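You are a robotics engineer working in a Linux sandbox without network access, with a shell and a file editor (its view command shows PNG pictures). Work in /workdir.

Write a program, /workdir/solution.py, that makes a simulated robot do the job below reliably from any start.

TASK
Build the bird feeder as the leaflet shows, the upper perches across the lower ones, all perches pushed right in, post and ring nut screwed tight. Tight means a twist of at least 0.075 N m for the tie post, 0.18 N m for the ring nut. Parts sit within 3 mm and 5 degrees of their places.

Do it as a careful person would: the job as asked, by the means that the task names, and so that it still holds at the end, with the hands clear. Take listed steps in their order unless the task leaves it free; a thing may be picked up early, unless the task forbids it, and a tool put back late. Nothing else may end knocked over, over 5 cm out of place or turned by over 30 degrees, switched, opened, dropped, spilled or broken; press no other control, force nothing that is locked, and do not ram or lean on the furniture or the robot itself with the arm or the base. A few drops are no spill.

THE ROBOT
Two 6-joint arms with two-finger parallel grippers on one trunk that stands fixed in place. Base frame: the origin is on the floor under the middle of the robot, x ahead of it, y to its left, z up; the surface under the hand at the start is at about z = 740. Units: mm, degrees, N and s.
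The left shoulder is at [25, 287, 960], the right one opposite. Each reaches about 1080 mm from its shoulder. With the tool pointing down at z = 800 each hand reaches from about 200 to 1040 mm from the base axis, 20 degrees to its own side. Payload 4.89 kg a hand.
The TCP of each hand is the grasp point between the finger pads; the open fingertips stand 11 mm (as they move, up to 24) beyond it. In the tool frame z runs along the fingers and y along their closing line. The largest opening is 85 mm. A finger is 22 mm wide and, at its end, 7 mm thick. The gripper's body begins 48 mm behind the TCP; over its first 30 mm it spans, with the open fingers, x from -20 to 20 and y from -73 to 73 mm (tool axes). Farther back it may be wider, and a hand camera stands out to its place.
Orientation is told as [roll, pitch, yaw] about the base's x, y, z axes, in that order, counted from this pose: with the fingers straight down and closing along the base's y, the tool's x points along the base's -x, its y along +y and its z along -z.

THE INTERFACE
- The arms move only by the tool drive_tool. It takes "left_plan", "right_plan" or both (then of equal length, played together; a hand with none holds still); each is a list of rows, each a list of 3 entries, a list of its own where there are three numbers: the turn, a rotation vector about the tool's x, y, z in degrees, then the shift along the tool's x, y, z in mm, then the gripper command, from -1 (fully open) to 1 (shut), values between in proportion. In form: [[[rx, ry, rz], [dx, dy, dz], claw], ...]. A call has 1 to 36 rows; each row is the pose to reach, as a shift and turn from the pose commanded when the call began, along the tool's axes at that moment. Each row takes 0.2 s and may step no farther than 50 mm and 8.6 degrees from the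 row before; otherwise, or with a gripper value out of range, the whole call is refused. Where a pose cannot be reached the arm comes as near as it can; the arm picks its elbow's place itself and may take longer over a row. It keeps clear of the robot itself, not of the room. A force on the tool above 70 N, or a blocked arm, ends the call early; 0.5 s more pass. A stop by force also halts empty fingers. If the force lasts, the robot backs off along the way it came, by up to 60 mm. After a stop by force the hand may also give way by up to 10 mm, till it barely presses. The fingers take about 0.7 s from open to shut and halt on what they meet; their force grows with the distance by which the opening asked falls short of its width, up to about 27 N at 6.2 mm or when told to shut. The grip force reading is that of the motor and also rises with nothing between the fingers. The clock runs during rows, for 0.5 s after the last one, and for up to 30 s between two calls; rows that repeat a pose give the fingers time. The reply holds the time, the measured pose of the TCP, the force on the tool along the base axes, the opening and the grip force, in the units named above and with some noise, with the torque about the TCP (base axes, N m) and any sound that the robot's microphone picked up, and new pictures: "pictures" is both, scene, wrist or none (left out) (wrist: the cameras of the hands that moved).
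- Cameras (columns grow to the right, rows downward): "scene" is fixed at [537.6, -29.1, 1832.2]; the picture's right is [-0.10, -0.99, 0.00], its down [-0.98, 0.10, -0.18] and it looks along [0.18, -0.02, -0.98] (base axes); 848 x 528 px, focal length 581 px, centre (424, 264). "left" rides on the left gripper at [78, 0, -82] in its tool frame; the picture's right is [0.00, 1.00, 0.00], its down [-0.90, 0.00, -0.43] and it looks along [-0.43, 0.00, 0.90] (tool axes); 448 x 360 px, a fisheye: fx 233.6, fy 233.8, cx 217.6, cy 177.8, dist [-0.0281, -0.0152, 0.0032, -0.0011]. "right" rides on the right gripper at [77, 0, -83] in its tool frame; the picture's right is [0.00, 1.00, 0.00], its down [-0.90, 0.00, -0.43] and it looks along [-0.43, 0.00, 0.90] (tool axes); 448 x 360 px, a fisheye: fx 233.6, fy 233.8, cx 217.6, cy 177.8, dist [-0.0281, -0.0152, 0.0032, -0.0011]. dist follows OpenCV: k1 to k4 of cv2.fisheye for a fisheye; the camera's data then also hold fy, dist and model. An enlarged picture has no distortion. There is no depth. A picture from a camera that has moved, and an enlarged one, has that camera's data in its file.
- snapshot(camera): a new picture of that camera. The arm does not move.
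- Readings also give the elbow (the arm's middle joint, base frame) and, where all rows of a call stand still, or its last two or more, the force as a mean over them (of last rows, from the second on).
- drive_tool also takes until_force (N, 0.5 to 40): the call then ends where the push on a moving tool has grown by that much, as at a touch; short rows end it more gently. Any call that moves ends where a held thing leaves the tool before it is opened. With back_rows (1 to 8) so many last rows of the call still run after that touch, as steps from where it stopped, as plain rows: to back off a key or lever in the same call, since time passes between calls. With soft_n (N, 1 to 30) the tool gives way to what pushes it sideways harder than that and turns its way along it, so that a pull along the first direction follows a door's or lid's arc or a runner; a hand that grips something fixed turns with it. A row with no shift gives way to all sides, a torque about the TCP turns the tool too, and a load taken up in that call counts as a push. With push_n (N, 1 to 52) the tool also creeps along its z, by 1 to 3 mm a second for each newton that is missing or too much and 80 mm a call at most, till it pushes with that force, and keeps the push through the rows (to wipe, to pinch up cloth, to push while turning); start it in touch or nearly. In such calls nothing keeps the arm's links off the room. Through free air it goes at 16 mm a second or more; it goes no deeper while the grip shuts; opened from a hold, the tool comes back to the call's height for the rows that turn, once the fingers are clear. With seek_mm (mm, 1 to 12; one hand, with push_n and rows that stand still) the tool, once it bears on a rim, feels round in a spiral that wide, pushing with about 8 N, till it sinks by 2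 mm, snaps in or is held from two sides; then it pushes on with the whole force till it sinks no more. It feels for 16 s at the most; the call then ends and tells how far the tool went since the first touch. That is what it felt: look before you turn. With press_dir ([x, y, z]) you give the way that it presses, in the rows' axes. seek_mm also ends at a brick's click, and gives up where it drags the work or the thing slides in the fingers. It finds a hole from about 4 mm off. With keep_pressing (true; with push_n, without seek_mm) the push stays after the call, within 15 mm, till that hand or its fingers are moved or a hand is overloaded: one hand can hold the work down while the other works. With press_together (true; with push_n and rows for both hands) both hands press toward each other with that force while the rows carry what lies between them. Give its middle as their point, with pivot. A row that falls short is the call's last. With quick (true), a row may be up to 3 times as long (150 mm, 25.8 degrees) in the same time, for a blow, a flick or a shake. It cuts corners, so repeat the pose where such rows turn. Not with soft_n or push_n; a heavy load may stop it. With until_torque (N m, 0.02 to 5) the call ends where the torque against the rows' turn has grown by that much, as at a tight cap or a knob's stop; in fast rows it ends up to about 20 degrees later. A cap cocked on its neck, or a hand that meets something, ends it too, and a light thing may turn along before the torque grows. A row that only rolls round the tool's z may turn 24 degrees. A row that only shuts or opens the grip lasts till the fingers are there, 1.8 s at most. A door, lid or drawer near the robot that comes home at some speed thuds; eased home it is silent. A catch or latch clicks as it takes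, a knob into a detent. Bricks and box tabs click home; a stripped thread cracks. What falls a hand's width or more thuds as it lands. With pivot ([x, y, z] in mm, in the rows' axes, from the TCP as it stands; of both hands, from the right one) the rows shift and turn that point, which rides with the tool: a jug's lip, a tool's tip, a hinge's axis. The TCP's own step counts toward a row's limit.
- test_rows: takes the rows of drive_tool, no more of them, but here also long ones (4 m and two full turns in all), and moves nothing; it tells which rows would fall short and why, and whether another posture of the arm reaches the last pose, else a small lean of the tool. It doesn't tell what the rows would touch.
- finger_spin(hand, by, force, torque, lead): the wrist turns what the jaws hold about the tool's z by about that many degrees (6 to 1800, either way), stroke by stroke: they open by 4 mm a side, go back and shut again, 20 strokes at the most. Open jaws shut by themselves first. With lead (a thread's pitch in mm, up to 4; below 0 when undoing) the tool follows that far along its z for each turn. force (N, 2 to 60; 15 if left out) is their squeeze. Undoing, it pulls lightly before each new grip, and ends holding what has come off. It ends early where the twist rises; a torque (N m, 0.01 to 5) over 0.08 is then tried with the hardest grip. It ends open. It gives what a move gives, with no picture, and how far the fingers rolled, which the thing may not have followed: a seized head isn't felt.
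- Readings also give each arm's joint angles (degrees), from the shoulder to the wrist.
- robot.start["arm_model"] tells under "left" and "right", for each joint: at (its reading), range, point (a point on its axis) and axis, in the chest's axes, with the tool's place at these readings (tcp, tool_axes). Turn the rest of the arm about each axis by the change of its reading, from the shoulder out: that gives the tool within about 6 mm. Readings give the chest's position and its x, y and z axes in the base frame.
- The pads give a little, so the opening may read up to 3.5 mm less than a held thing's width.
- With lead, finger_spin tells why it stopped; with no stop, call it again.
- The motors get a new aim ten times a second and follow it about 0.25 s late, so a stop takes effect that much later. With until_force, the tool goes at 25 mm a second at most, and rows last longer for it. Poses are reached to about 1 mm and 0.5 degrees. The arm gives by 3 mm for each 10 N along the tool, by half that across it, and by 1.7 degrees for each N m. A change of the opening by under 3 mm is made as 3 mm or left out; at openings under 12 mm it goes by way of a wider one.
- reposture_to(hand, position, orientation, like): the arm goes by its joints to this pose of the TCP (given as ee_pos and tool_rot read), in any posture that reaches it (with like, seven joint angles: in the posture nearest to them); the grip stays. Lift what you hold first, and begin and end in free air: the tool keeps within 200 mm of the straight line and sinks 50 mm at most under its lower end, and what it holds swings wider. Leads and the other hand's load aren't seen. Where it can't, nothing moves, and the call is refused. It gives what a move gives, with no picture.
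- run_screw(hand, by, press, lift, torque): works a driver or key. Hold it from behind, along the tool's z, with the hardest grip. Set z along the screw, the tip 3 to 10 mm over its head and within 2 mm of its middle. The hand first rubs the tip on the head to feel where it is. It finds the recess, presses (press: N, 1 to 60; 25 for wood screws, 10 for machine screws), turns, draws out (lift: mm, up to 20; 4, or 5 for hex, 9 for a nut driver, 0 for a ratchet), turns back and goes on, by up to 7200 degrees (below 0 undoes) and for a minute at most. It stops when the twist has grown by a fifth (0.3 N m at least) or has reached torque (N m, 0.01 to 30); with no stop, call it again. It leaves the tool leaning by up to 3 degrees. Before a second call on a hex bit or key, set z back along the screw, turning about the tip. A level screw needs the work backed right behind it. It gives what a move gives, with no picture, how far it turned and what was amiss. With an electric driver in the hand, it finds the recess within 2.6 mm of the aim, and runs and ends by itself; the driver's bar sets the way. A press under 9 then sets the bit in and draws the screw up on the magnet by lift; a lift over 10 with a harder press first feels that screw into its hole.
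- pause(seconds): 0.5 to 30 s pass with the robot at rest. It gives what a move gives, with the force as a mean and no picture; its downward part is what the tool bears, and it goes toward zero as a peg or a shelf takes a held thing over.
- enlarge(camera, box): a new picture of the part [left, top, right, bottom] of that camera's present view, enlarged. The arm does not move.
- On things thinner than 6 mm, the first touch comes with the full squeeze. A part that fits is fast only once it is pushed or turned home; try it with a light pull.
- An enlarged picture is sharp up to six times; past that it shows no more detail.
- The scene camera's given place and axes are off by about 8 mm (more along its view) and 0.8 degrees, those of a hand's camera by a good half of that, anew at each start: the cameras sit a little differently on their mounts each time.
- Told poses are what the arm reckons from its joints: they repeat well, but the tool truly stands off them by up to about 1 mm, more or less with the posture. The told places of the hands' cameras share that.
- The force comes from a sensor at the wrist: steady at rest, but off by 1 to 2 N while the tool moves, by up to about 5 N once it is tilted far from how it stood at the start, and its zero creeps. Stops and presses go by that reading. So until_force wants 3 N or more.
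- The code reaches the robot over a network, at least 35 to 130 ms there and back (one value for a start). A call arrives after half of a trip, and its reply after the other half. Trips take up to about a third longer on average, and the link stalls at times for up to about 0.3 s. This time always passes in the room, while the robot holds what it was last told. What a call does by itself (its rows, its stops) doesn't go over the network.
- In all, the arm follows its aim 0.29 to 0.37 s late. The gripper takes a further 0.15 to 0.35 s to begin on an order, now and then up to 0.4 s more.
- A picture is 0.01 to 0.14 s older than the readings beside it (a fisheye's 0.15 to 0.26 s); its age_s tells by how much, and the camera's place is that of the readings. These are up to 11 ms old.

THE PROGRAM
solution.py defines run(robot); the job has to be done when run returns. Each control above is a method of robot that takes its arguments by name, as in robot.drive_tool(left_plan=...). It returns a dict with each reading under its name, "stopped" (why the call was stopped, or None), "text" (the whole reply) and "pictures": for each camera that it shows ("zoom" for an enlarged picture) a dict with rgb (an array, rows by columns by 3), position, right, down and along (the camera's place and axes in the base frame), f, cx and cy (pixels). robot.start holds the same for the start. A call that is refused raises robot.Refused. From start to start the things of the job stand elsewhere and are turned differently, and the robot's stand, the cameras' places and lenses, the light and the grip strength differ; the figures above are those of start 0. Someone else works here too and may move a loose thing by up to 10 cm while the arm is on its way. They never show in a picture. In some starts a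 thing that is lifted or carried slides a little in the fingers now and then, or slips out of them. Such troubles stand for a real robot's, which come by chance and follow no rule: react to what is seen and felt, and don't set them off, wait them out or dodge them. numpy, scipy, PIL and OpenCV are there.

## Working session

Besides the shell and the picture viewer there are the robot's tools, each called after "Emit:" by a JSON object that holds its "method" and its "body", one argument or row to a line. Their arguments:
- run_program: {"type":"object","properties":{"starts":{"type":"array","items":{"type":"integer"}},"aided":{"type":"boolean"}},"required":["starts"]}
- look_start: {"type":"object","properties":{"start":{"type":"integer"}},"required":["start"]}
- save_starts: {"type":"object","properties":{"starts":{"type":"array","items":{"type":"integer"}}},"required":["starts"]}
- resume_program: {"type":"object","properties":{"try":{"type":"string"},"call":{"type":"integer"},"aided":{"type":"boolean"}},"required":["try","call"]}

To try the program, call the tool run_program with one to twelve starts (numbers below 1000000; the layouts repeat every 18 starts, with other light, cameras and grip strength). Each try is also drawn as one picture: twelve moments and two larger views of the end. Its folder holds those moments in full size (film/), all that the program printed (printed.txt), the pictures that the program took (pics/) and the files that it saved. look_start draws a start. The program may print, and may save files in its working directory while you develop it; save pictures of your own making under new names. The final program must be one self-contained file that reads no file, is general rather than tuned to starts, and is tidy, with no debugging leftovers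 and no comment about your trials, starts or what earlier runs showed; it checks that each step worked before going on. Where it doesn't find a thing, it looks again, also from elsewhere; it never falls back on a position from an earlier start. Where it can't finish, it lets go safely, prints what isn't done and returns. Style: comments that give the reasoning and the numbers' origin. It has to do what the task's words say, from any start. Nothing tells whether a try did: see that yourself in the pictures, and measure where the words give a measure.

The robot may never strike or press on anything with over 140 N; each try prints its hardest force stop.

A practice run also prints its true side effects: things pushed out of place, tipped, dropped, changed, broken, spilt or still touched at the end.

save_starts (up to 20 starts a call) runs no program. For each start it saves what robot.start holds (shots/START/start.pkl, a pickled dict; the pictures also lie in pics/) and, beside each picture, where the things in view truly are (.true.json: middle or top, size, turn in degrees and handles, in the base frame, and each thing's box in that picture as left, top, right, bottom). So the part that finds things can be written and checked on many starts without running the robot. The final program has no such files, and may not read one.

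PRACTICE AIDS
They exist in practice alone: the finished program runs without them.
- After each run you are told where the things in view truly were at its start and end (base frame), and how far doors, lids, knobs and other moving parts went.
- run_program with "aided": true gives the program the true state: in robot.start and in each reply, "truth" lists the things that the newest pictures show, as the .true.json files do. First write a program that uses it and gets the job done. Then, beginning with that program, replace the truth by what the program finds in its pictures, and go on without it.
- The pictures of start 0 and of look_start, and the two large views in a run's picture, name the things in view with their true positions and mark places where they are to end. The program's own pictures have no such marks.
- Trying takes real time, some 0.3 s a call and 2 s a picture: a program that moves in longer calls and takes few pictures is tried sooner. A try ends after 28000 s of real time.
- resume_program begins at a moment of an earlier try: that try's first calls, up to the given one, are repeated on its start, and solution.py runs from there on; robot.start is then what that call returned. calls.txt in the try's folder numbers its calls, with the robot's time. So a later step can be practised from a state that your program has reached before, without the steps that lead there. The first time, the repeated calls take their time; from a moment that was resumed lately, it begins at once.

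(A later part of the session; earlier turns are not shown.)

```bash
cd /workdir; cat src/h_job.py
```

```text
# ------------------------------------------------------------------- the job
# Places are in the dish's axes, as the parts' sizes stack up.

POST_TOP, STOREY = 250, 88
THREAD = 4.5  # the post and the nut slide on till this far from home, and have to be turned from there
SAG = about(shift(X * -29), turn(Y * 2.7))  # a perch that is let go tips by its pin's play
TIGHT = {POST: .075, NUT: .18}  # N m, as the task asks


class Job(Hands):
    def __init__(self, robot):
        super().__init__(robot)
        self.last_looks, self.minded = 0, False  # minded: all perches were seen to be right in after the last step

    def aim(self, arm, offset):
        """The tool's pose that has the held part at an offset from its goal."""
        return self.dish.pose @ shift(offset) @ arm.goal @ inv(arm.hold)

    def short_of(self, arm, out):
        """How far the held part still is from its goal, along the way out."""
        middle = arm.load.kind.shape.middle
        return float((apply(inv(self.dish.pose) @ arm.load.pose, middle) - apply(arm.goal, middle)) @ out)

    def bring(self, kind, homes, out, clear, arms):
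        """Fetches a part and brings it clear mm out from one of its homes; returns the arm, or None if it had to be relaid."""
        homes = [home @ S for home in homes for S in kind.alike]

        def site_for(arm):
            way = [shift(self.dish.pose[:3, :3] @ out * d) for d in np.linspace(0, clear, int(clear / 30) + 2)]
            return Site([self.dish.pose @ home for home in homes], way, self.room(arm))

        arm, plan = self.fetch(kind, arms, site_for)
        if arm:
            arm.goal = homes[plan[3][0]]
            self.travel(arm, self.aim(arm, out * clear))
            self.look_at_load(arm)
        return arm

    def push_in(self, arm, out, gate, seat, forces, host):
        """Moves the load home from gate mm out, where it meets its host; it is in once it is within seat mm.

        forces: the pushes to try in turn, once it has entered.
        """
        for tries in range(4):
            if tries:
                arm.feel(self.aim(arm, out * (gate + 5)), 10, 3)
                self.look_at_load(arm)
            self.look_at_feeder(arm, host, 1.5)
            arm.move(self.aim(arm, out * (gate + 3)))
            for force in forces:
                # The arm gives by 3 mm for each 10 N, so it aims that much and some more beyond the seat.
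                arm.feel(self.aim(arm, out * -(2 + .4 * force)), force, 1.5)
                if tries and self.short_of(arm, out) > max(gate - 3, seat):
                    arm.seek(self.dish.pose[:3, :3] @ -out, 1 + tries, 10)
                left = self.short_of(arm, out)
                _log("   left", round(left, 1), force)
                if out[2] > .5 and left < -3.2:
                    break  # it came down beside its host
                if left < seat:
                    return
                if left > gate - 3:
                    break  # it has not entered
        raise Trouble(f"the {arm.load.kind.name} does not go home")

    def thread(self, arm, entry, gate):
        """Lowers the load over the post's tip, which it meets at most entry mm above its home, down to its host."""
        post = self.built(POST)[0]
        arm.move(self.aim(arm, Z * (entry + 5)))
        self.look_at_feeder(arm, post, 1.5, apply(post.pose, Z * 215), 30)
        arm.move(self.aim(arm, Z * (entry + 4)))
        if arm.feel(self.aim(arm, Z * (gate + 5)), 5, 5) > 2:
            arm.seek(-Z, 3, 8)
            if self.short_of(arm, Z) > gate + 7 and arm.feel(self.aim(arm, Z * (gate + 5)), 5, 5) > 2:
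                raise Trouble(f"the {arm.load.kind.name} caught on the post")
        self.look_at_load(arm)

    def build_in(self, arm):
        arm.load.home = arm.goal
        self.set_feeder(self.dish.pose)
        self.let_go(arm)

    def withdraw(self, arm, out, clear):
        """Takes the load out again the way it came; if it is stuck, it is left for the check to judge."""
        way = self.dish.pose[:3, :3] @ out * (clear - self.short_of(arm, out))
        if not arm.is_empty and arm.feel(shift(way) @ arm.tool, 12, 5) > 5:
            self.build_in(arm)

    def put_on(self, kind, homes, host, entry, gate, arms, seat=1.2):
        """Lowers a part onto the feeder. entry, gate: heights over home where it passes the post's tip, and meets its host."""
        arm = self.bring(kind, homes, Z, max(entry, gate) + 15, arms)
        if arm:
            self.look_at_dish(arm)
            try:
                if entry > gate:
                    self.thread(arm, entry, gate)
                self.push_in(arm, Z, gate, seat, (8,) if kind in TIGHT else (8, 20, 35), host)
            except Trouble:
                self.withdraw(arm, Z, max(entry, gate) + 15)
                raise
            self.build_in(arm)
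        return arm

    def amiss(self, arm, thing, out, limit=2.4):
        """Looks at a part that was let go. None if it sits at home; else its pose, askew or more than limit mm out."""
        shape = thing.kind.shape
        for looks in range(3):
            if looks or arm is None:
                self.free_feeder()
                arm = arm or self.nearer_arm(thing.middle)
                views = np.vstack([self.views_of(arm, thing.middle, distance) for distance in (190, 260, 330)])
                if not len(views):
                    raise Trouble(f"the {thing.kind.name} cannot be viewed")
                # Best is a new view, from nearby, square to the way out, and with nothing in between.
                sights = (views @ arm.camera)[:, :3, 3] - thing.middle
                cost = np.abs(np.minimum(farness(views, arm.tool), 3) - 1.5) + norm(sights, axis=1) / 150
                cost += 6 * np.abs(unit(sights) @ self.dish.pose[:3, :3] @ out) + [8 * self.hidden(thing, sight) for sight in sights]
                self.travel(arm, views[cost.argmin()])
            self.look_at_dish(arm)
            # The post's height shows only at its upper end.
            spot = apply(thing.pose, Z * 205) if thing.kind is POST else thing.middle
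            picture = arm.picture(spot, min(shape.radius, 70) + 12)
            frame = pose(self.dish.pose[:3, :3], spot)
            play = [1.5 if thing.kind is PERCH else .5] * 3
            home, along, askew = (self.refit(picture, thing, sigma, frame, [arm]) for sigma in (
                np.r_[.6, .6, .6, play], np.r_[.6 + 3 * np.abs(out), play], [3, 3, 5, 5, 5, 5 + 5 * looks]))
            _log("   check", thing.kind.name, [(round(f.score, 2), six(inv(frame) @ f.pose @ inv(thing.pose) @ frame)) for f in (home, along, askew)])
            # A fit with more freedom always scores a little higher, so it has to win clearly. A perch cannot sit askew.
            if askew.score > max(home.score, along.score, LIKELY) + .08 and thing.kind is not PERCH:
                return None if near_alike(thing.kind, askew.pose, thing.pose, limit, 4) else askew.pose
            best = along if along.score > home.score + .02 else home
            if best.holds:
                return best.pose if (apply(best.pose, shape.middle) - thing.middle) @ frame[:3, :3] @ out > limit else None
        self.lose(thing)
        raise Trouble(f"the {thing.kind.name} is not in its place")

    def unchecked(self, kind):
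        return next((thing for thing in self.built(kind) if not thing.done), None)

    def fit(self, kind, *how):
        """Puts a part on, as put_on does, and makes sure that it has gone right down. If not, it counts as loose again."""
        arm = None if self.unchecked(kind) else self.put_on(kind, *how)
        thing = self.unchecked(kind)
        if thing:
            seen = self.amiss(arm, thing, Z)
            if seen is not None:
                thing.home, thing.pose = None, seen
                raise Trouble(f"the {kind.name} does not sit right")
            thing.done = True

    def screw_on(self, kind, home, host, gate, handles):
        """Sets a part on its thread and spins it tight, while the left hand keeps the feeder from turning along.

        It meets the thread gate mm above home, and slides on it to within THREAD mm.
        """
        arm, at, grasp = self.right, self.dish.pose @ home, SPIN_GRASP[kind]
        sweep = [arm_cloud(RIGHT, at @ turn(Z * a) @ grasp[0][0], grasp[1][0] + OPEN)[::3] for a in range(0, 360, 30)]
        sweep.append(apply(at, kind.shape.skin))
        thing = self.unchecked(kind)
        if not thing:
            self.steady(handles, sweep)
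            if not self.put_on(kind, [shift(Z * THREAD) @ home], host, 0, gate - THREAD, [arm], 3.7):
                return
        # Only that it stands there matters as yet.
        self.amiss(None if thing else arm, self.unchecked(kind), Z)
        thing = self.unchecked(kind)
        self.steady(handles, sweep)
        # The wrist starts in the middle of its range, to have room for long strokes.
        self.hold_feeder(arm, thing, grasp, cost=lambda tools: np.abs(joints_for(arm.side, tools)[:, 5]) / 30)
        tight = arm.tighten(TIGHT[kind])
        thing.home = home
        self.set_feeder(self.dish.pose)
        self.let_go(arm)
        self.free_feeder()
        seen = self.amiss(arm, thing, Z)
        if seen is not None:
            thing.home = shift(Z * (seen - thing.pose)[2, 3]) @ home
        if seen is not None or not tight:
            raise Trouble(f"the {kind.name} is not tight yet")
        thing.done = True

    # -- the leaflet's steps

    def set_dish(self):
        """Step 1. The dish goes to bare table, square to the robot, as near to both arms as there is room for."""
        table = self.table
        points = np.vstack([thing.cloud for thing in self.things if thing is not self.dish])
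        grid = table.grid[..., :2]
        own = np.abs(apply(inv(self.dish.pose), table.grid)[..., :2]).max(2) < 80
        before = table.front - grid[..., 0]
        # Its corners sweep a circle of 95 mm when it is turned, which may stand out over the table's edge.
        free = depth_in((table.bare | own | (before > -10)) & (before < 22))
        apart = cKDTree(points[::5, :2]).query(grid, distance_upper_bound=160)[0]
        cost = 8 * np.maximum(105 - np.minimum(free, apart), 0) + .1 * norm(grid - self.dish.pose[:2, 3], axis=2)
        # Parts that are left beside it need room for a finger, and what slips near it should not fall off the table.
        cost += 1.5 * np.maximum(140 - apart, 0) + .5 * np.maximum(130 + before, 0)
        # The right hand has to reach over the finished feeder to spin the nut, which it does up to 838 mm out.
        left, right = (norm(grid - PAN[:2] * [1, side], axis=2) for side in (LEFT, RIGHT))
        cost += np.maximum(np.maximum(left, right + 20), 780) + 10 * np.maximum(right - 815, 0)
        place = self.place = grid[np.unravel_index(cost.argmin(), cost.shape)]
        passed = cKDTree(np.linspace(self.dish.pose[:2, 3], place, 20)).query(points[:, :2])[0] < 100
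        lift = points[passed, 2].max(initial=TRAY) + 5 - TABLE
        self.move_feeder(self.dish, grasps_of(DISH), round(six(self.dish.pose)[5] / 90) * 90, lift)
        self.dish.done = True

    def fit_post(self):
        """Step 2. The stud stands 12 mm high."""
        self.screw_on(POST, shift(Z * 16), self.dish, 12, [self.dish])

    def fit_collar(self, storey):
        """Steps 3 and 7."""
        if storey == 0:
            homes, host = [shift(Z * 18) @ turn(Z * a) for a in (0, 90)], self.dish
        else:
            host = self.built(COLLAR)[0]
            homes = [shift(Z * STOREY) @ host.home @ turn(Z * 90)]
        self.fit(COLLAR, homes, host, POST_TOP - homes[0][2, 3], 8, self.arms)

    def open_side(self, kind, storey, side):
        """Turns a slotted wall that still lacks a part of this kind to an arm; returns its collar and its axes (x outward)."""
        collar = self.built(COLLAR)[storey]
        walls = [collar.home @ S for S in COLLAR.alike]
        taken = [thing.home[:3, 3] for thing in self.built(kind) if thing.done]
        walls = [W for W in walls if all(norm(place - apply(W, [45, 0, 30])) > 35 for place in taken)]
        wall = max(walls, key=lambda W: side * (self.dish.pose @ W)[1, 0])
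        self.face(wall[:3, 0], side)
        return collar, wall

    def fit_port(self, storey):
        """Steps 4 and 8."""
        collar, wall = self.open_side(PORT, storey, LEFT)
        self.fit(PORT, [wall @ shift([33.17, 0, 41.55])], collar, 28, 28, [self.left])

    def fit_perch(self, storey):
        """Steps 5 and 9. The left hand holds the collar against the push."""
        collar, wall = self.open_side(PERCH, storey, RIGHT)
        arm, out, home = self.right, wall[:3, 0], wall @ shift([49, 0, 17.7])
        self.steady([collar], height=TABLE + home[2, 3])
        perch = self.unchecked(PERCH)
        if perch:
            self.hold_feeder(arm, perch, grasps_of(PERCH))
        elif self.bring(PERCH, [home], out, 30, [arm]):
            try:
                self.push_in(arm, out, 17, 2, (6, 14, 22), self.dish)
            except Trouble:
                self.withdraw(arm, out, 30)
                raise
        else:
            return
        # A push makes sure that it is right in; a firmer one if it was seen to stand out. From 30 N on the collar would tip.
        arm.feel(shift(self.dish.pose[:3, :3] @ out * -25) @ arm.tool, 22 if perch else 12, 1.5)
        if perch:
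            self.let_go(arm)
        else:
            arm.goal = home @ SAG
            self.build_in(arm)
        self.free_feeder()
        # This view is aslant and may be off by 2 mm, so that the firmer push counts for more; a last look follows.
        self.unchecked(PERCH).done = self.amiss(arm, self.unchecked(PERCH), out, 5 if perch else 2.4) is None

    def fit_tube(self, storey):
        """Steps 6 and 10."""
        host = self.built(COLLAR)[storey]
        home = shift(Z * 56) @ host.home
        self.fit(TUBE, [home], host, POST_TOP - home[2, 3], 8, self.arms)

    def fit_roof(self):
        """Step 11."""
        self.fit(ROOF, [shift(Z * 195)], self.dish, POST_TOP - 195, 7, self.arms[::-1], 2.5)

    def fit_washer(self):
        """Step 12."""
        self.fit(WASHER, [shift(Z * 231)], self.built(ROOF)[0], POST_TOP - 231, POST_TOP - 231, self.arms[::-1])

    def fit_nut(self):
        """Step 13."""
        self.screw_on(NUT, shift(Z * 240), self.built(WASHER)[0], POST_TOP - 240, self.built(COLLAR) + self.built(TUBE))

    def mind_perches(self):
        """The perches sit loosely, so that later work can shake one outward; its step is then open again."""
        for perch in self.built(PERCH):
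            # A square view is good to about a mm. What is left after another push may be that error.
            perch.done = self.amiss(None, perch, unit(perch.home[:3, 3] * [1, 1, 0]), 1.8 + .4 * self.last_looks) is None
        self.last_looks += 1
        self.minded = all(perch.done for perch in self.built(PERCH))

    def steps_left(self):
        """(name, action) of the steps that are still to do, in the leaflet's order."""
        steps = [(DISH, 0, self.set_dish), (POST, 0, self.fit_post)]
        for storey in (0, 1):
            steps += [(kind, storey, partial(action, storey)) for kind, action in (
                (COLLAR, self.fit_collar), (PORT, self.fit_port), (PORT, self.fit_port),
                (PERCH, self.fit_perch), (PERCH, self.fit_perch), (TUBE, self.fit_tube))]
        steps += [(ROOF, 1, self.fit_roof), (WASHER, 1, self.fit_washer), (NUT, 1, self.fit_nut)]
        left = [] if self.calibrated else [("first look", self.first_look)]
        done = [(thing.kind, thing.home[2, 3] > STOREY) for thing in self.built() if thing.done]
        for k, (kind, storey, action) in enumerate(steps):
            if (kind, storey) in done:
                done.remove((kind, storey))
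            else:
                number = sum(step[0] is kind for step in steps[:k + 1])
                left.append((kind.name + (f" {number}" if kind.count > 1 else ""), action))
        return left + [("last look at the perches", self.mind_perches)] * (not self.minded)

    def recover(self):
        """After trouble: empties the hands and looks over the table again."""
        for arm in self.arms:
            arm.read(self.robot.pause(seconds=.5))
            if arm.load and arm.is_empty:
                if arm.goal is not None and norm((arm.load.pose - self.dish.pose @ arm.goal)[:2, 3]) < 20:
                    # It slipped over its place and may have fallen in; the check will tell.
                    self.build_in(arm)
                else:
                    self.lose(arm.load)
                    self.let_go(arm)
        self.free_feeder()
        for arm in self.arms:
            if arm.load:
                # Left in the hand it would be carried off the table, and a new grip may be a better one.
                self.lay(arm)
        if self.calibrated:
            self.survey()

    def finish(self):
        """Leaves the hands empty and clear of the work."""
        self.free_feeder()
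        for arm in self.arms:
            if arm.load:
                arm.feel(shift(Z * (TABLE - arm.load.lowest)) @ arm.tool, 4, 5)
                self.let_go(arm)
        if self.table:
            for arm in self.arms:
                self.travel(arm, parking(arm))

    def work(self, rounds=14):
        """Does the next step; tells whether it got done in so many rounds."""
        name, troubled, self.laid = self.steps_left()[0][0], False, []
        for _ in range(rounds):
            try:
                if troubled:
                    self.recover()
                troubled = False
                self.steps_left()[0][1]()
            except Exception as trouble:  # also a refused call, or a picture that the reckoning breaks down on
                print(f"{name}: {trouble}")
                troubled = True
            if name not in dict(self.steps_left()):
                return True
        return False
```

```bash
cd /workdir; cat src/f_bench.py
```

```text
# ----------------------------------------------------------------- the bench
# What lies where, and how that is found out.

def level(T):
    """A pose with its lean taken out."""
    return pose(rot(Z * np.degrees(np.arctan2(T[1, 0], T[0, 0]))), T[:3, 3])


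def on_table(T):
    return shift(Z * (TABLE - T[2, 3])) @ level(T)


def parking(arm):
    """Before the table, out of the other arm's way."""
    return pose(DOWN, [350, 400 * arm.side, 980])


def farness(tools, target, mm=100):
    """A cost for poses: 1 for so many mm, and 1 for 60 degrees, from a target."""
    cosine = (np.einsum("...ij,ij", tools[..., :3, :3], target[:3, :3]) - 1) / 2
    return norm(tools[..., :3, 3] - target[:3, 3], axis=-1) / mm + np.degrees(np.arccos(np.clip(cosine, -1, 1))) / 60


class Bench:
    def __init__(self, robot):
        self.robot = robot
        self.left, self.right = self.arms = Arm(robot, LEFT), Arm(robot, RIGHT)
        self.things, self.dish, self.table = [], None, None
        self.place = None  # where on the table the feeder is built
        self.calibrated, self.surveys = False, 0
        self.steadying = None  # the arm that holds the feeder
        self.lost = {}  # for a kind, where one of its parts was before it went missing
        self.mistaken = []  # (kind, place) of what was taken for a part, and did not bear that out
        self.shunned = []  # tool poses at which taking hold went wrong
        self.laid = []  # poses in which the present step's part has been laid down

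    def other(self, arm):
        return self.right if arm is self.left else self.left

    def nearer_arm(self, point):
        return self.left if point[1] > 0 else self.right

    def built(self, kind=None):
        """The feeder's parts, lowest first."""
        things = [thing for thing in self.things if thing.home is not None and kind in (None, thing.kind)]
        return sorted(things, key=lambda thing: thing.home[2, 3])

    def loose(self, kind):
        held = [arm.load for arm in self.arms]
        return [thing for thing in self.things if thing.kind is kind and thing.home is None and thing not in held]

    def is_on_feeder(self, thing):
        return np.abs(apply(inv(self.dish.pose), thing.middle)[:2]).max() < 64

    def cradles(self, things=None):
        """The stretches of rack under the perches."""
        return [Thing(CRADLE, level(perch.pose)) for perch in self.loose(PERCH)
                if abs(perch.lowest - RACK_TOP) < 4.5 and perch in (things or self.things)]

    def holders(self, thing):
        """The holder that a thing stands in, as a list."""
        return [holder for holder in self.loose(HOLDER) if thing.kind is POST and near_alike(POST, holder.pose, thing.pose, 15, 15)]

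    def sign_of(self, thing):
        """What a loose thing is measured by."""
        return Thing(FOOT, thing.pose) if self.holders(thing) else thing

    def relocate(self, thing, at):
        for moved in self.holders(thing) + [thing]:
            moved.pose = at

    def lose(self, thing):
        self.lost[thing.kind] = thing.middle
        self.things = [other for other in self.things if other not in [thing] + self.holders(thing)]

    def reject(self, thing):
        self.mistaken.append((thing.kind, thing.middle))
        self.lose(thing)

    def misled(self, kind, point):
        return sum(other is kind and norm((place - point)[:2]) < 15 for other, place in self.mistaken)

    def set_feeder(self, dish_pose):
        for thing in self.built():
            thing.pose = dish_pose @ thing.home

    def room(self, arm, without=(), more=()):
        """The obstacles for an arm. Unless it holds the feeder, the other arm is parked before this one moves."""
        other = self.other(arm)
        clouds = [thing.cloud for thing in self.things + self.cradles() if thing is not arm.load and thing not in without]
        clouds.append(arm_cloud(other.side, other.tool if other is self.steadying else parking(other), other.gap))
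        return Room(clouds + list(more), self.table)

    def travel(self, arm, target):
        other = self.other(arm)
        if other is not self.steadying and not other.is_at(parking(other), 15):
            clouds = [arm_cloud(arm.side, arm.tool, arm.gap)]
            other.follow(route(other, parking(other), self.room(other, more=clouds)))
        if not arm.is_at(target, 2):
            arm.follow(route(arm, target, self.room(arm)))

    # -- looking over the table

    def overviews(self, ahead=45):
        """A picture from each hand, held high over its half of the table; from another place each time.

        It begins 75 mm behind the camera, so it shows the table's front edge while that is less than this far ahead of it.
        The scene camera is not used: it may look so flatly that the parts hide each other.
        """
        pictures, R = [], rot(-Y * 8) @ DOWN  # leaning out, so that the fingers do not hide the far parts
        for arm in self.arms:
            eye = np.array([self.table.front + ahead if self.table else 590, arm.side * (240 - 90 * (self.surveys // 2 % 2)), 1220])
            tool = pose(R, eye - R @ arm.camera[:3, 3])
            if self.table:
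                self.travel(arm, tool)
            else:
                arm.move(tool, 40)  # from where the hands start this is upward, above all that stands on the table
            pictures.append(arm.overview())
        self.surveys += 1
        return pictures

    def take_stock(self, pictures, kinds):
        self.table = Table(pictures)
        self.things = [self.dish, Thing(LEAFLET, self.table.leaflet)]
        self.seek(pictures, kinds)

    def first_look(self):
        """Finds the dish and the tall things, learns how the hands' cameras really sit, and then finds the rest."""
        pictures = self.overviews()
        fits = find(pictures, DISH, 1, [], Table(pictures).holds)
        if not fits:
            raise Trouble("the dish is not to be seen")
        self.dish = Thing(DISH, on_table(fits[0].pose))
        self.dish.home = np.eye(4)
        self.take_stock(pictures, [POST])
        left, right = (self.calibrate(arm) for arm in self.arms)
        apart = six(inv(left) @ right)
        if norm(apart) > 4:
            raise Trouble("the two hands' cameras disagree about the dish")
        self.dish.pose = on_table(left @ motion(apart / 2))
        self.take_stock(self.overviews(), KINDS)
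        self.calibrated = True
        if any(len(self.loose(kind)) < kind.count for kind in KINDS):
            self.survey()

    def seek(self, pictures, kinds, patience=2):
        """Looks for those parts of the given kinds that are not accounted for; not where patience others proved false."""
        def within(kind, point, margin):
            return self.table.holds(point, margin) and self.misled(kind, point) < patience

        for kind in kinds:
            for sought in (FOOT, POST) if kind is POST else (kind,):
                wanted = kind.count - sum(thing.kind is kind for thing in self.things)
                # A small part may have fallen into the dish, and differs from it in colour.
                known = [(thing.kind.shape, thing.pose) for thing in self.things + self.cradles()
                         if thing is not self.dish or kind.colour in ("green", "any")]
                for fit in find(pictures, sought, wanted, known, partial(within, kind), kind in self.lost) if wanted else ():
                    self.things += [Thing(kind, fit.pose)] + [Thing(HOLDER, fit.pose)] * (sought is FOOT)

    def survey(self):
        """Looks over the table again: keeps what is where it was, and seeks the rest."""
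        pictures = self.overviews(130 - 70 * (self.surveys % 2))
        members = [(thing.kind.shape, thing.home) for thing in self.built() if not thing.kind.shape.clear]
        feeder, at = Kind("feeder", 1, "green", Shape(members=members), turns(Z, 1), [Z], []), self.dish.pose
        fits = [locate(picture, feeder.shape, at, shift(at[:3, 3]), [5, 5, 2, .2, .2, 3], tries=10, keep=2) for picture in pictures]
        if not any(fit.holds for fit in fits):
            fits += find(pictures, feeder, 1, [], self.table.holds)
        fit = max(fits, key=lambda fit: fit.score)
        if fit.score < .2:
            raise Trouble("the feeder is not to be seen")
        self.set_feeder(on_table(fit.pose))
        for thing in [thing for kind in KINDS for thing in self.loose(kind) if not self.is_on_feeder(thing)]:
            seen = self.sign_of(thing)
            for picture in sorted(pictures, key=lambda picture: norm(picture.eye - seen.middle)):
                near = picture.around(seen.middle, seen.kind.shape.radius + 25)
                fit = self.refit(near, seen, [3, 3, 3, 2, 2, 2])
                if fit.score > LIKELY + .06 and self.misled(thing.kind, thing.middle) < 2:
                    # What was measured from nearby is known better than from here, unless it has been moved since.
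                    if not (thing.measured and near_alike(thing.kind, thing.pose, fit.pose, 4, 8)):
                        self.relocate(thing, fit.pose)
                        thing.measured = False
                elif fit.count > .5 * len(near.lines(seen.kind.shape, seen.pose)[0]):
                    self.lose(thing)
                else:
                    continue  # something else hides it from this side
                break
        self.seek(pictures, KINDS)

    def views_of(self, arm, point, distance):
        """The free and reachable tool poses that have a point in the middle of the hand camera's picture."""
        room, views = self.room(arm), []
        for yaw, tilt, roll in itertools.product(range(-100, 101, 25), (-15, 0, 20, 45), (-20, 0, 20)):
            R = rot(Z * yaw) @ rot(X * roll) @ rot(-Y * tilt) @ DOWN
            tool = pose(R, point - R @ apply(arm.camera, Z * distance))
            q = joints_for(arm.side, tool)
            if not np.isnan(q[0]) and min(room.hand_slack(tool, hand_boxes(0, WIDEST), 40), room.arm_slack(forward(arm.side, q)[1], 40)) > 39:
                views.append(tool)
        return np.array(views).reshape(-1, 4, 4)

    def hidden(self, thing, sight):
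        """The share of a thing that the feeder's other parts hide from an eye that stands off it by sight."""
        points, eye = thing.cloud[::len(thing.kind.shape.skin) // 60 + 1], thing.middle + sight
        return np.any([other.kind.shape.hides(apply(inv(other.pose), points), apply(inv(other.pose), eye))
                       for other in self.built() if other is not thing and not other.kind.shape.clear], axis=0).mean()

    def scout(self, kind):
        """Seeks a part with the hands' cameras, from where one went missing outward."""
        table, last = self.table, self.lost.setdefault(kind, self.dish.middle)
        spots = block(table.front + np.array([80, 220, 360]), np.arange(table.end + 70, table.wall, 140), (TRAY,))
        for spot in sorted(spots, key=lambda spot: norm((spot - last)[:2])):
            arm = self.nearer_arm(spot)
            views = self.views_of(arm, spot, 290)
            if len(views):
                self.travel(arm, views[(farness(views, arm.tool) - 8 * (views @ arm.camera)[:, 2, 2] ** 2).argmin()])
                self.seek([arm.picture(spot, 125).less(*arm.hand)], [kind], 3)
                if self.loose(kind):
                    return
        self.mistaken.clear()  # what was given up may have been the part after all
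        raise Trouble(f"a {kind.name} is not to be found")

    # -- looking closely

    def calibrate(self, arm):
        """Views the dish from five sides. The mount is right if all views agree; returns the dish's pose."""
        views = self.views_of(arm, self.dish.middle, 270)
        if len(views) < 5:
            raise Trouble(f"the {arm.name} arm cannot view the dish")
        views = views[views[:, 2, 2] < -.8] if (views[:, 2, 2] < -.8).sum() > 12 else views
        chosen = [views[farness(views, pose(DOWN, self.dish.middle)).argmin()]]
        while len(chosen) < 5:
            chosen.append(views[np.min([farness(views, tool) for tool in chosen], axis=0).argmax()])
        seen, dish = [], self.dish.pose
        for tool in sorted(chosen, key=lambda tool: joints_for(arm.side, tool)[5]):
            self.travel(arm, tool)
            doubt = 8 if seen else 14
            picture = arm.picture(dish[:3, 3], 100 + 2 * doubt)
            fit = locate(picture, DISH.shape, dish, shift(dish[:3, 3]), [doubt, doubt, 9, .7, .7, 1.5], [arm.hand], 60, 10)
            if fit.score < LIKELY:
                raise Trouble("the dish is not where it was")
            dish = fit.pose
            seen.append((arm.tool, dish))
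        flat = on_table(dish)

        def errors(x):
            # Told poses are good to about half a mm and 0.15 degrees, the mounts to 6 mm and 0.6 degrees.
            apart = [six(inv(flat @ motion(x[6:])) @ about(tool, motion(x[:6])) @ T) / [.5, .5, .5, .15, .15, .15] for tool, T in seen]
            return np.r_[np.ravel(apart), x[:6] / [6, 6, 6, .6, .6, .6], x[8:11] / [.5, .1, .1]]

        solved = least_squares(errors, np.zeros(12))
        if np.abs(solved.fun).max() > 6:
            raise Trouble(f"the {arm.name} camera's views of the dish disagree")
        arm.mount = motion(solved.x[:6]) @ arm.mount
        return flat @ motion(solved.x[6:])

    def refit(self, picture, thing, sigma, frame=None, hands=(), expected=None):
        """The Fit of a thing near its known (or another) pose, leaving out what other things and the hands hide."""
        shape, sight = thing.kind.shape, unit(thing.middle - picture.eye)
        expected = thing.pose if expected is None else expected
        blockers = [arm.hand for arm in self.arms if arm in hands or arm is self.steadying]
        for other in self.things:
            aside = norm(np.cross(other.middle - thing.middle, sight))
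            if other is not thing and not other.kind.shape.clear and aside < other.kind.shape.radius + shape.radius:
                if thing.kind is not FOOT or other.kind not in (POST, HOLDER):
                    blockers.append((other.kind.shape, other.pose))
        frame = shift(apply(expected, shape.middle)) if frame is None else frame
        roll = 0
        if thing.kind is NUT:
            # Gripping or spinning leaves its ring at any angle. That is allowed for in the fit, but not passed on.
            roll = six(inv(expected) @ locate(picture, shape, expected, expected, [2, 2, 2, 2, 2, 55], blockers).pose)[5]
        fit = locate(picture, shape, expected @ turn(Z * roll), frame, sigma, blockers, tries=16, keep=3)
        fit.pose = fit.pose @ turn(Z * -roll)
        return fit

    def settle(self, picture, thing, fit, hands):
        """One view tells little of a part's distance. If the part lies flat, the height of its floor tells the rest."""
        shape, middle = thing.kind.shape, apply(fit.pose, thing.kind.shape.middle)
        up = max((fit.pose[:3, :3] @ up for up in thing.kind.ups), key=lambda up: up[2])
        flat = about(shift(middle), turn(unit(np.cross(up, Z)) * angle(up, Z))) @ fit.pose
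        lowest, sight, fits = apply(flat, shape.corners)[:, 2].min(), unit(middle - picture.eye), []
        for floor in {FOOT: [TRAY], PERCH: [RACK_TOP, TRAY, TABLE]}.get(thing.kind, [TRAY, TABLE]):
            if angle(up, Z) < max(5, 200 / shape.radius) and abs(floor - lowest) < 7:
                expected = shift(sight * (floor - lowest) / min(sight[2], -.3)) @ flat
                fits.append(self.refit(picture, thing, [2, 2, .3, .3, .3, 2], None, hands, expected))
        # A perch has few lines, and fits well at any distance.
        least = fit.score * (.7 if thing.kind is PERCH else .87)
        return max([other for other in fits if other.score > least], key=lambda other: other.score, default=fit)

    def look_at_part(self, arm, thing):
        """Measures a loose part and its neighbours from nearby."""
        seen = self.sign_of(thing)
        kind, radius = seen.kind, seen.kind.shape.radius
        picture = arm.picture(seen.middle, radius + 15)
        fit = self.refit(picture, seen, [4, 4, 4, 4, 4, 4], hands=[arm])
        if len(kind.ups) > 2 and (radius < 30 or fit.score < SURE):
            # From above, a small part's ways of lying are easily mixed up.
            known = [(other.kind.shape, other.pose) for other in self.things if other is not thing]
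            rival = recognise(picture, kind, kind.ups, thing.middle, known + [arm.hand])
            if rival and rival.merit > fit.score - .05 and not near_alike(kind, rival.pose, fit.pose, 3, 6):
                fit = max(fit, self.refit(picture, thing, [2] * 6, None, [arm], rival.pose), key=lambda fit: fit.score)
        if not fit.holds:
            self.reject(thing)
            raise Trouble(f"a {thing.kind.name} is not where it was")
        self.relocate(thing, self.settle(picture, seen, fit, [arm]).pose)
        thing.measured = True
        neighbours = [other for k in (ROOF, COLLAR, PORT, NUT, WASHER, TUBE) for other in self.loose(k) if other is not thing
                      and norm(other.middle - thing.middle) < min(radius, 45) + other.kind.shape.radius + 25]
        if neighbours and seen is thing:
            picture = arm.picture(thing.middle, 120)
            for other in neighbours:
                fit = self.refit(picture, other, [3, 3, 3, 2, 2, 2], hands=[arm])
                if fit.score > LIKELY and fit.count > 150 and not (other.measured and near_alike(other.kind, other.pose, fit.pose, 3, 6)):
                    other.pose = fit.pose

    def inspect(self, thing):
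        """Goes to measure a loose part, from as steeply above it as there is room for."""
        arm = self.nearer_arm(thing.middle)
        views = self.views_of(arm, self.sign_of(thing).middle, 200)
        thing.measured = True  # if there is no view of it, it is known as well as it will be
        if len(views):
            self.travel(arm, views[(farness(views, arm.tool) - 8 * (views @ arm.camera)[:, 2, 2] ** 2).argmin()])
            self.look_at_part(arm, thing)

    def look_at_feeder(self, arm, member, doubt, spot=None, radius=None):
        """Measures one of the feeder's parts (or just a spot of it) and moves the rest along; returns the Fit."""
        spot = member.middle if spot is None else spot
        picture = arm.picture(spot, (radius or member.kind.shape.radius) + 2 * doubt)
        fit = self.refit(picture, member, [doubt, doubt, 1.5, .4, .4, .7 * doubt], shift(spot), [arm])
        if fit.holds:
            self.set_feeder(fit.pose @ inv(member.home))
        return fit

    def look_at_dish(self, arm):
        fit = self.look_at_feeder(arm, self.dish, 3)
        # From some poses the hand or the roof hides the dish, and then the picture says nothing against it.
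        if fit.count > 120 and not fit.holds:
            raise Trouble("the feeder is not where it was")

    def look_at_load(self, arm):
        """Measures how the held part sits. The pads fix it along their closing line, and against all turns but one."""
        thing, pads = arm.load, arm.tool @ shift(Z * 12)
        # Of the post only the foot matters, and that is far from the pads.
        picture = arm.picture(*((thing.pose[:3, 3], 45) if thing.kind is POST else (thing.middle, thing.kind.shape.radius + 8)))
        fit = self.refit(picture, thing, [.6, .5, .6, .5, 1, .5], pads, [arm], arm.tool @ arm.taken)
        slid = self.refit(picture, thing, [1, .7, 1, 1, 3, 1] if thing.kind is POST else [5, .7, 5, 2, 8, 2], pads, [arm])
        if slid.holds and slid.score > fit.score + .04:
            fit, arm.taken = slid, inv(arm.tool) @ slid.pose
        # If it cannot be made out, it is taken to sit as it did; the moves that follow go by touch.
        if fit.holds:
            thing.pose, arm.hold = fit.pose, inv(arm.tool) @ fit.pose
```

```bash
cd /workdir; cat src/g_hands.py src/i_run.py
```

```text
# ------------------------------------------------------------------ handling
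# The moves that every step is made of.

def from_above(height, width):
    """The one grasp that can spin a round part: along its axis, with the fingertips at that height on it."""
    return np.array([pose(DOWN, Z * (height + fingertip(width)))]), np.array([width]), np.zeros(1)


SPIN_GRASP = {POST: from_above(166, 13), NUT: from_above(3, 24)}


class Hands(Bench):
    def close_on(self, arm, tool, width):
        """From the standoff, goes in and shuts the jaws."""
        arm.open_to(width + OPEN)
        arm.move(tool @ shift(-Z * STANDOFF))
        if arm.feel(tool, 5, 5) > 2.5:
            self.shunned.append(tool)
            arm.move(tool @ shift(-Z * STANDOFF))
            raise Trouble("a finger met something on its way in")
        arm.grip(0)
        # The pads give, so the opening may read up to 3.5 mm under the width.
        if not width - 4.5 < arm.gap < width + 2:
            self.shunned.append(tool)
            shut = arm.gap
            self.let_go(arm, max(width, shut))
            raise Trouble(f"the jaws shut to {shut:.0f} mm on a part of {width:.0f} mm")
        arm.width = arm.gap

    def let_go(self, arm, width=None):
        arm.load = arm.goal = None
        arm.open_to(min((width or arm.width) + OPEN, WIDEST))
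        if self.steadying is arm:
            self.steadying = None
        arm.move(arm.tool @ shift(-Z * STANDOFF), 12)

    def wariness(self, tools):
        """A cost for grasps that are like one that went wrong."""
        return sum((4 * (farness(tools, tool) < .2) for tool in self.shunned), np.zeros(len(tools)))

    def reach_for(self, arm, plan_for, look):
        """Goes to the standoff of a plan, looks, and plans again, until what it sees from there bears the plan out.

        plan_for(extra) plans with a further cost for the tool's poses. Tells whether the hand has taken hold.
        """
        plan = plan_for(self.wariness)
        for looks in range(5):
            if plan is None:
                break
            standoff = plan[2][0] @ shift(-Z * STANDOFF)
            if looks and farness(arm.tool, standoff) < .4:
                self.close_on(arm, plan[2][0], plan[1])
                return True
            self.travel(arm, standoff)
            arm.open_to(plan[1] + OPEN)
            look()
            here = arm.tool @ shift(Z * STANDOFF)
            plan = plan_for(lambda tools: self.wariness(tools) + np.minimum(farness(tools, here), 1) * (2 + 2 * looks))
        return False

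    # -- loose parts

    def lying_site(self, arm, thing, extra):
        # What is threaded on the post has to rise over its tip.
        posts = [post for post in self.built(POST) if norm((post.middle - thing.middle)[:2]) < 15]
        rise = max([45] + [apply(post.pose, POST.shape.corners)[:, 2].max() + 15 - thing.lowest for post in posts])
        lift = [shift(Z * up) for up in np.linspace(0, rise, int(rise / 30) + 2)]
        floor = np.clip(thing.lowest, TABLE, TRAY)
        return Site([thing.pose @ S for S in thing.kind.alike], lift, self.room(arm, [thing]), floor, extra)

    def free_site(self, arm, kind, side, onward=None):
        """Free, flat places near one side of the feeder to lay a part down, best the way up that it is built in.

        onward(poses): what it will cost to go on from each.
        """
        table, grid, radius, lift = self.table, self.table.grid, kind.shape.radius, [shift(Z * up) for up in (0, 45)]
        holders = self.loose(HOLDER)
        if kind is POST and holders and arm.load and arm.load.pose[2, 2] > .9:
            return Site([level(holders[0].pose) @ S for S in kind.alike], lift, self.room(arm, holders))
        flat = np.maximum(depth_in(table.bare), depth_in(~table.bare))
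        points = np.vstack([thing.cloud[::4] for thing in self.things + self.cradles() if thing is not arm.load])
        apart = cKDTree(points[:, :2]).query(grid[..., :2], distance_upper_bound=radius + 90)[0]
        cost = norm(grid[..., :2] - self.dish.pose[:2, 3] - [20, 220 * side], axis=2) / 150 + np.maximum(radius + 90 - apart, 0) / 15
        # Farther out than 750 mm, an arm cannot lean its hand every way.
        cost += np.maximum(radius + 20 - flat, 0) / 4 + np.maximum(norm(grid[..., :2] - PAN[:2] * [1, side], axis=2) - 750, 0) / 30
        inside = (grid[..., 0] > table.front + radius + 30) & (grid[..., 0] < table.front + 400) & (grid[..., 1] < table.wall - 150)
        cost[~inside | (grid[..., 1] < table.end + 100) | (flat < .7 * radius) | (apart < radius + 12)] = np.inf
        # Without its holder the post would not stand.
        ups, poses, drops, bias = kind.ups[1:] if kind is POST else kind.ups, [], [], []
        for _ in range(4):
            cell = np.unravel_index(cost.argmin(), cost.shape)
            for up in ups:
                lying = resting_poses(kind, up, TRAY)[0]
                for yaw, S in itertools.product(range(0, 360, 30), kind.alike[::6] if len(kind.alike) == ROUND else kind.alike):
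                    poses.append(shift(grid[cell]) @ turn(Z * yaw) @ lying @ S)
                    drops.append(shift(Z * (TABLE - TRAY) * table.bare[cell]))
                    bias.append(cost[cell] + angle(up, Z) / 12)
            # The last resort for a load is to set it down as it hangs under the hand, and leave it to topple.
            for yaw in range(0, 360, 30) if arm.load else ():
                hanging = turn(Z * yaw) @ pose(DOWN) @ arm.hold
                poses.append(shift(grid[cell] + Z * (TRAY - apply(hanging, kind.shape.corners)[:, 2].min(initial=-26))) @ hanging)
                drops.append(shift(Z * (TABLE - TRAY) * table.bare[cell]))
                bias.append(cost[cell] + 40)
            cost[norm(grid - grid[cell], axis=2) < 90] = np.inf
        poses = np.array(poses)
        bias = np.array(bias) + (np.minimum(onward(poses), 25) if onward else 0)
        # If it is laid down once more, the way it lay before did not serve.
        bias += sum(5 * (farness(poses, pose(T[:3, :3] @ S[:3, :3]), np.inf) < .8) for T in self.laid for S in kind.alike[:4])
        # A fingertip may touch down first; the part then sinks the last few mm when it is let go.
        return Site(np.array(drops) @ poses, lift, self.room(arm), TABLE - 7, None, bias)

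    def take(self, kind, arms, site_for):
        """Takes the part of a kind, and by the arm, that suits site_for(arm) best; tells whether it did."""
        things = self.loose(kind)
        # One that lies on the feeder is in the way of any other.
        things = [thing for thing in things if self.is_on_feeder(thing)] or things
        best = (np.inf,)
        for arm in arms:
            site = site_for(arm)
            for thing in things:
                plan = choose(arm.side, grasps_of(kind), [self.lying_site(arm, thing, self.wariness), site], best[0] - .3)
                best = (plan[0], arm, thing, site) if plan else best
        if np.isinf(best[0]):
            return False
        _, arm, thing, site = best
        before, misgrips = thing.pose, len(self.shunned)
        try:
            if not self.reach_for(arm, lambda extra: choose(arm.side, grasps_of(kind), [self.lying_site(arm, thing, extra), site]),
                                  lambda: self.look_at_part(arm, thing)):
                # Seen from nearby it lies otherwise, so the choice is open again.
                return not np.allclose(before, thing.pose, atol=1.5) and self.take(kind, arms, site_for)
        finally:
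            self.mistaken += [(kind, thing.middle)] * (len(self.shunned) - misgrips)
        lift = self.lying_site(arm, thing, None).way[-1]
        self.things += self.cradles([thing])
        arm.load, thing.measured = thing, False
        arm.hold = arm.taken = inv(arm.tool) @ thing.pose
        arm.move(lift @ arm.tool, 8)
        return True

    def lay(self, arm, site=None):
        """Puts the load down at a free place."""
        plan = choose(arm.side, arm.grasp, [site or self.free_site(arm, arm.load.kind, arm.side)])
        if plan is None:
            raise Trouble(f"there is no place to put the {arm.load.kind.name} down")
        self.travel(arm, shift(Z * 45) @ plan[2][0])
        # It may be a tray's height lower than it looked.
        arm.feel(shift(Z * (TABLE - TRAY - 4)) @ plan[2][0], 4, 2.5)
        self.laid.append(arm.load.pose)
        self.let_go(arm)

    def fetch(self, kind, arms, site_for):
        """Gets a part into one of the given hands, held so that it suits site_for(arm); returns the arm and the plan.

        Both are None if a part first had to be sought, measured, or laid down in a better way.
        """
        def relay_site(arm):
            return self.free_site(arm, kind, arms[0].side, lambda poses: np.min(
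                [handiness(hand.side, grasps_of(kind), site_for(hand), poses) for hand in arms], axis=0))

        steadying = self.steadying
        if not any(arm.load for arm in self.arms) and not self.take(kind, arms, site_for):
            self.free_feeder()
            if not self.loose(kind):
                self.scout(kind)
            # Seen from afar, a part may seem to lie worse than it does.
            rough = [thing for thing in self.loose(kind) if not thing.measured]
            for thing in rough:
                self.inspect(thing)
            if rough:
                return None, None
            if not self.take(kind, self.arms, relay_site):
                for thing in self.loose(kind):
                    self.reject(thing)
                raise Trouble(f"no {kind.name} can be taken")
        arm = self.left if self.left.load else self.right
        plan = self.steadying is steadying and arm in arms and arm.load.kind is kind and choose(arm.side, arm.grasp, [site_for(arm)])
        if plan:
            return arm, plan
        self.free_feeder()
        self.lay(arm, relay_site(arm) if arm.load.kind is kind else None)
        return None, None

    # -- the feeder as a whole

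    def free_feeder(self):
        if self.steadying:
            self.let_go(self.steadying)

    def effort(self, arm, member, more=(), cost=None):
        """The cost of the best hold on one of the feeder's parts."""
        site = Site([member.pose @ S for S in member.kind.alike], [np.eye(4)], self.room(arm, [member], more), TABLE, cost)
        return (choose(arm.side, grasps_of(member.kind), [site]) or [np.inf])[0]

    def hold_feeder(self, arm, member, grasps, way=lambda dish: [np.eye(4)], more=(), cost=lambda tools: 0):
        """Takes hold of one of the feeder's parts, so as to allow the motions way(the dish's pose)."""
        def plan_for(extra):
            moves = way(self.dish.pose)
            room = self.room(arm, self.built() if len(moves) > 1 else [member], more)
            site = Site([member.pose @ S for S in member.kind.alike], moves, room, TABLE, lambda tools: extra(tools) + cost(tools))
            return choose(arm.side, grasps, [site])

        if arm.load:
            self.lay(arm)
        if not self.reach_for(arm, plan_for, lambda: self.look_at_dish(arm)):
            raise Trouble(f"there is no safe way to take hold of the {member.kind.name}")

    def move_feeder(self, member, grasps, yaw, lift):
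        """Carries the feeder, just off the table, to its place (or back there, as pushes shift it) and to a heading."""
        def way(dish):
            swing = (yaw - six(level(dish))[5] + 180) % 360 - 180
            moves = [shift(share * (np.r_[self.place, 0] - dish[:3, 3] * [1, 1, 0])) @ about(shift(dish[:3, 3]), turn(Z * swing * share))
                     for share in np.linspace(0, 1, 7)]
            return [np.eye(4)] + [shift(Z * lift) @ move for move in moves] + moves[-1:]

        arm = self.nearer_arm(self.dish.middle)
        self.hold_feeder(arm, member, grasps, way)
        hold, poses = inv(arm.tool) @ self.dish.pose, [move @ arm.tool for move in way(self.dish.pose)]
        steps = [A @ motion(six(inv(A) @ B) * share) for A, B in zip(poses[1:-2], poses[2:-1]) for share in np.arange(1, 6) / 5]
        try:
            arm.follow(arm.line(poses[1], 4) + steps)
        finally:
            arm.feel(shift(Z * (poses[0][2, 3] - 1 - arm.tool[2, 3])) @ arm.tool, 4, 2.5)
            self.set_feeder(on_table(arm.tool @ hold))
            self.let_go(arm)
        self.look_at_dish(arm)

    def face(self, direction, side):
        """Turns the feeder by its post (or nut) until a direction, given in the dish's axes, points at an arm's side."""
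        if angle(self.dish.pose[:3, :3] @ direction, Y * side) > 12:
            self.free_feeder()
            yaw = 90 * side - np.degrees(np.arctan2(direction[1], direction[0]))
            top = (self.built(NUT) or self.built(POST))[0]
            self.move_feeder(top, SPIN_GRASP[top.kind], yaw, 7)

    def steady(self, members, more=(), height=None):
        """Has the left hand hold the feeder by one of the given parts, from its own side, and if need be near a height."""
        def cost(tools):
            pads = tools[:, 2, 3] + 10 * tools[:, 2, 2]
            return 3 * np.maximum(.6 + tools[:, 1, 2], 0) + (np.abs(pads - height) / 12 if height else 0)

        if self.steadying is None:
            member = min(members, key=lambda member: self.effort(self.left, member, more, cost))
            self.hold_feeder(self.left, member, grasps_of(member.kind), more=more, cost=cost)
            self.steadying = self.left
def run(robot):
    job = Job(robot)
    while job.steps_left() and job.work():
        pass
    try:
        job.finish()
    except Exception as trouble:
        print(f"clearing the hands: {trouble}")
    left = [name for name, _ in job.steps_left()]
    print("Not done: " + ", ".join(left) if left else "The feeder is built.")
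```

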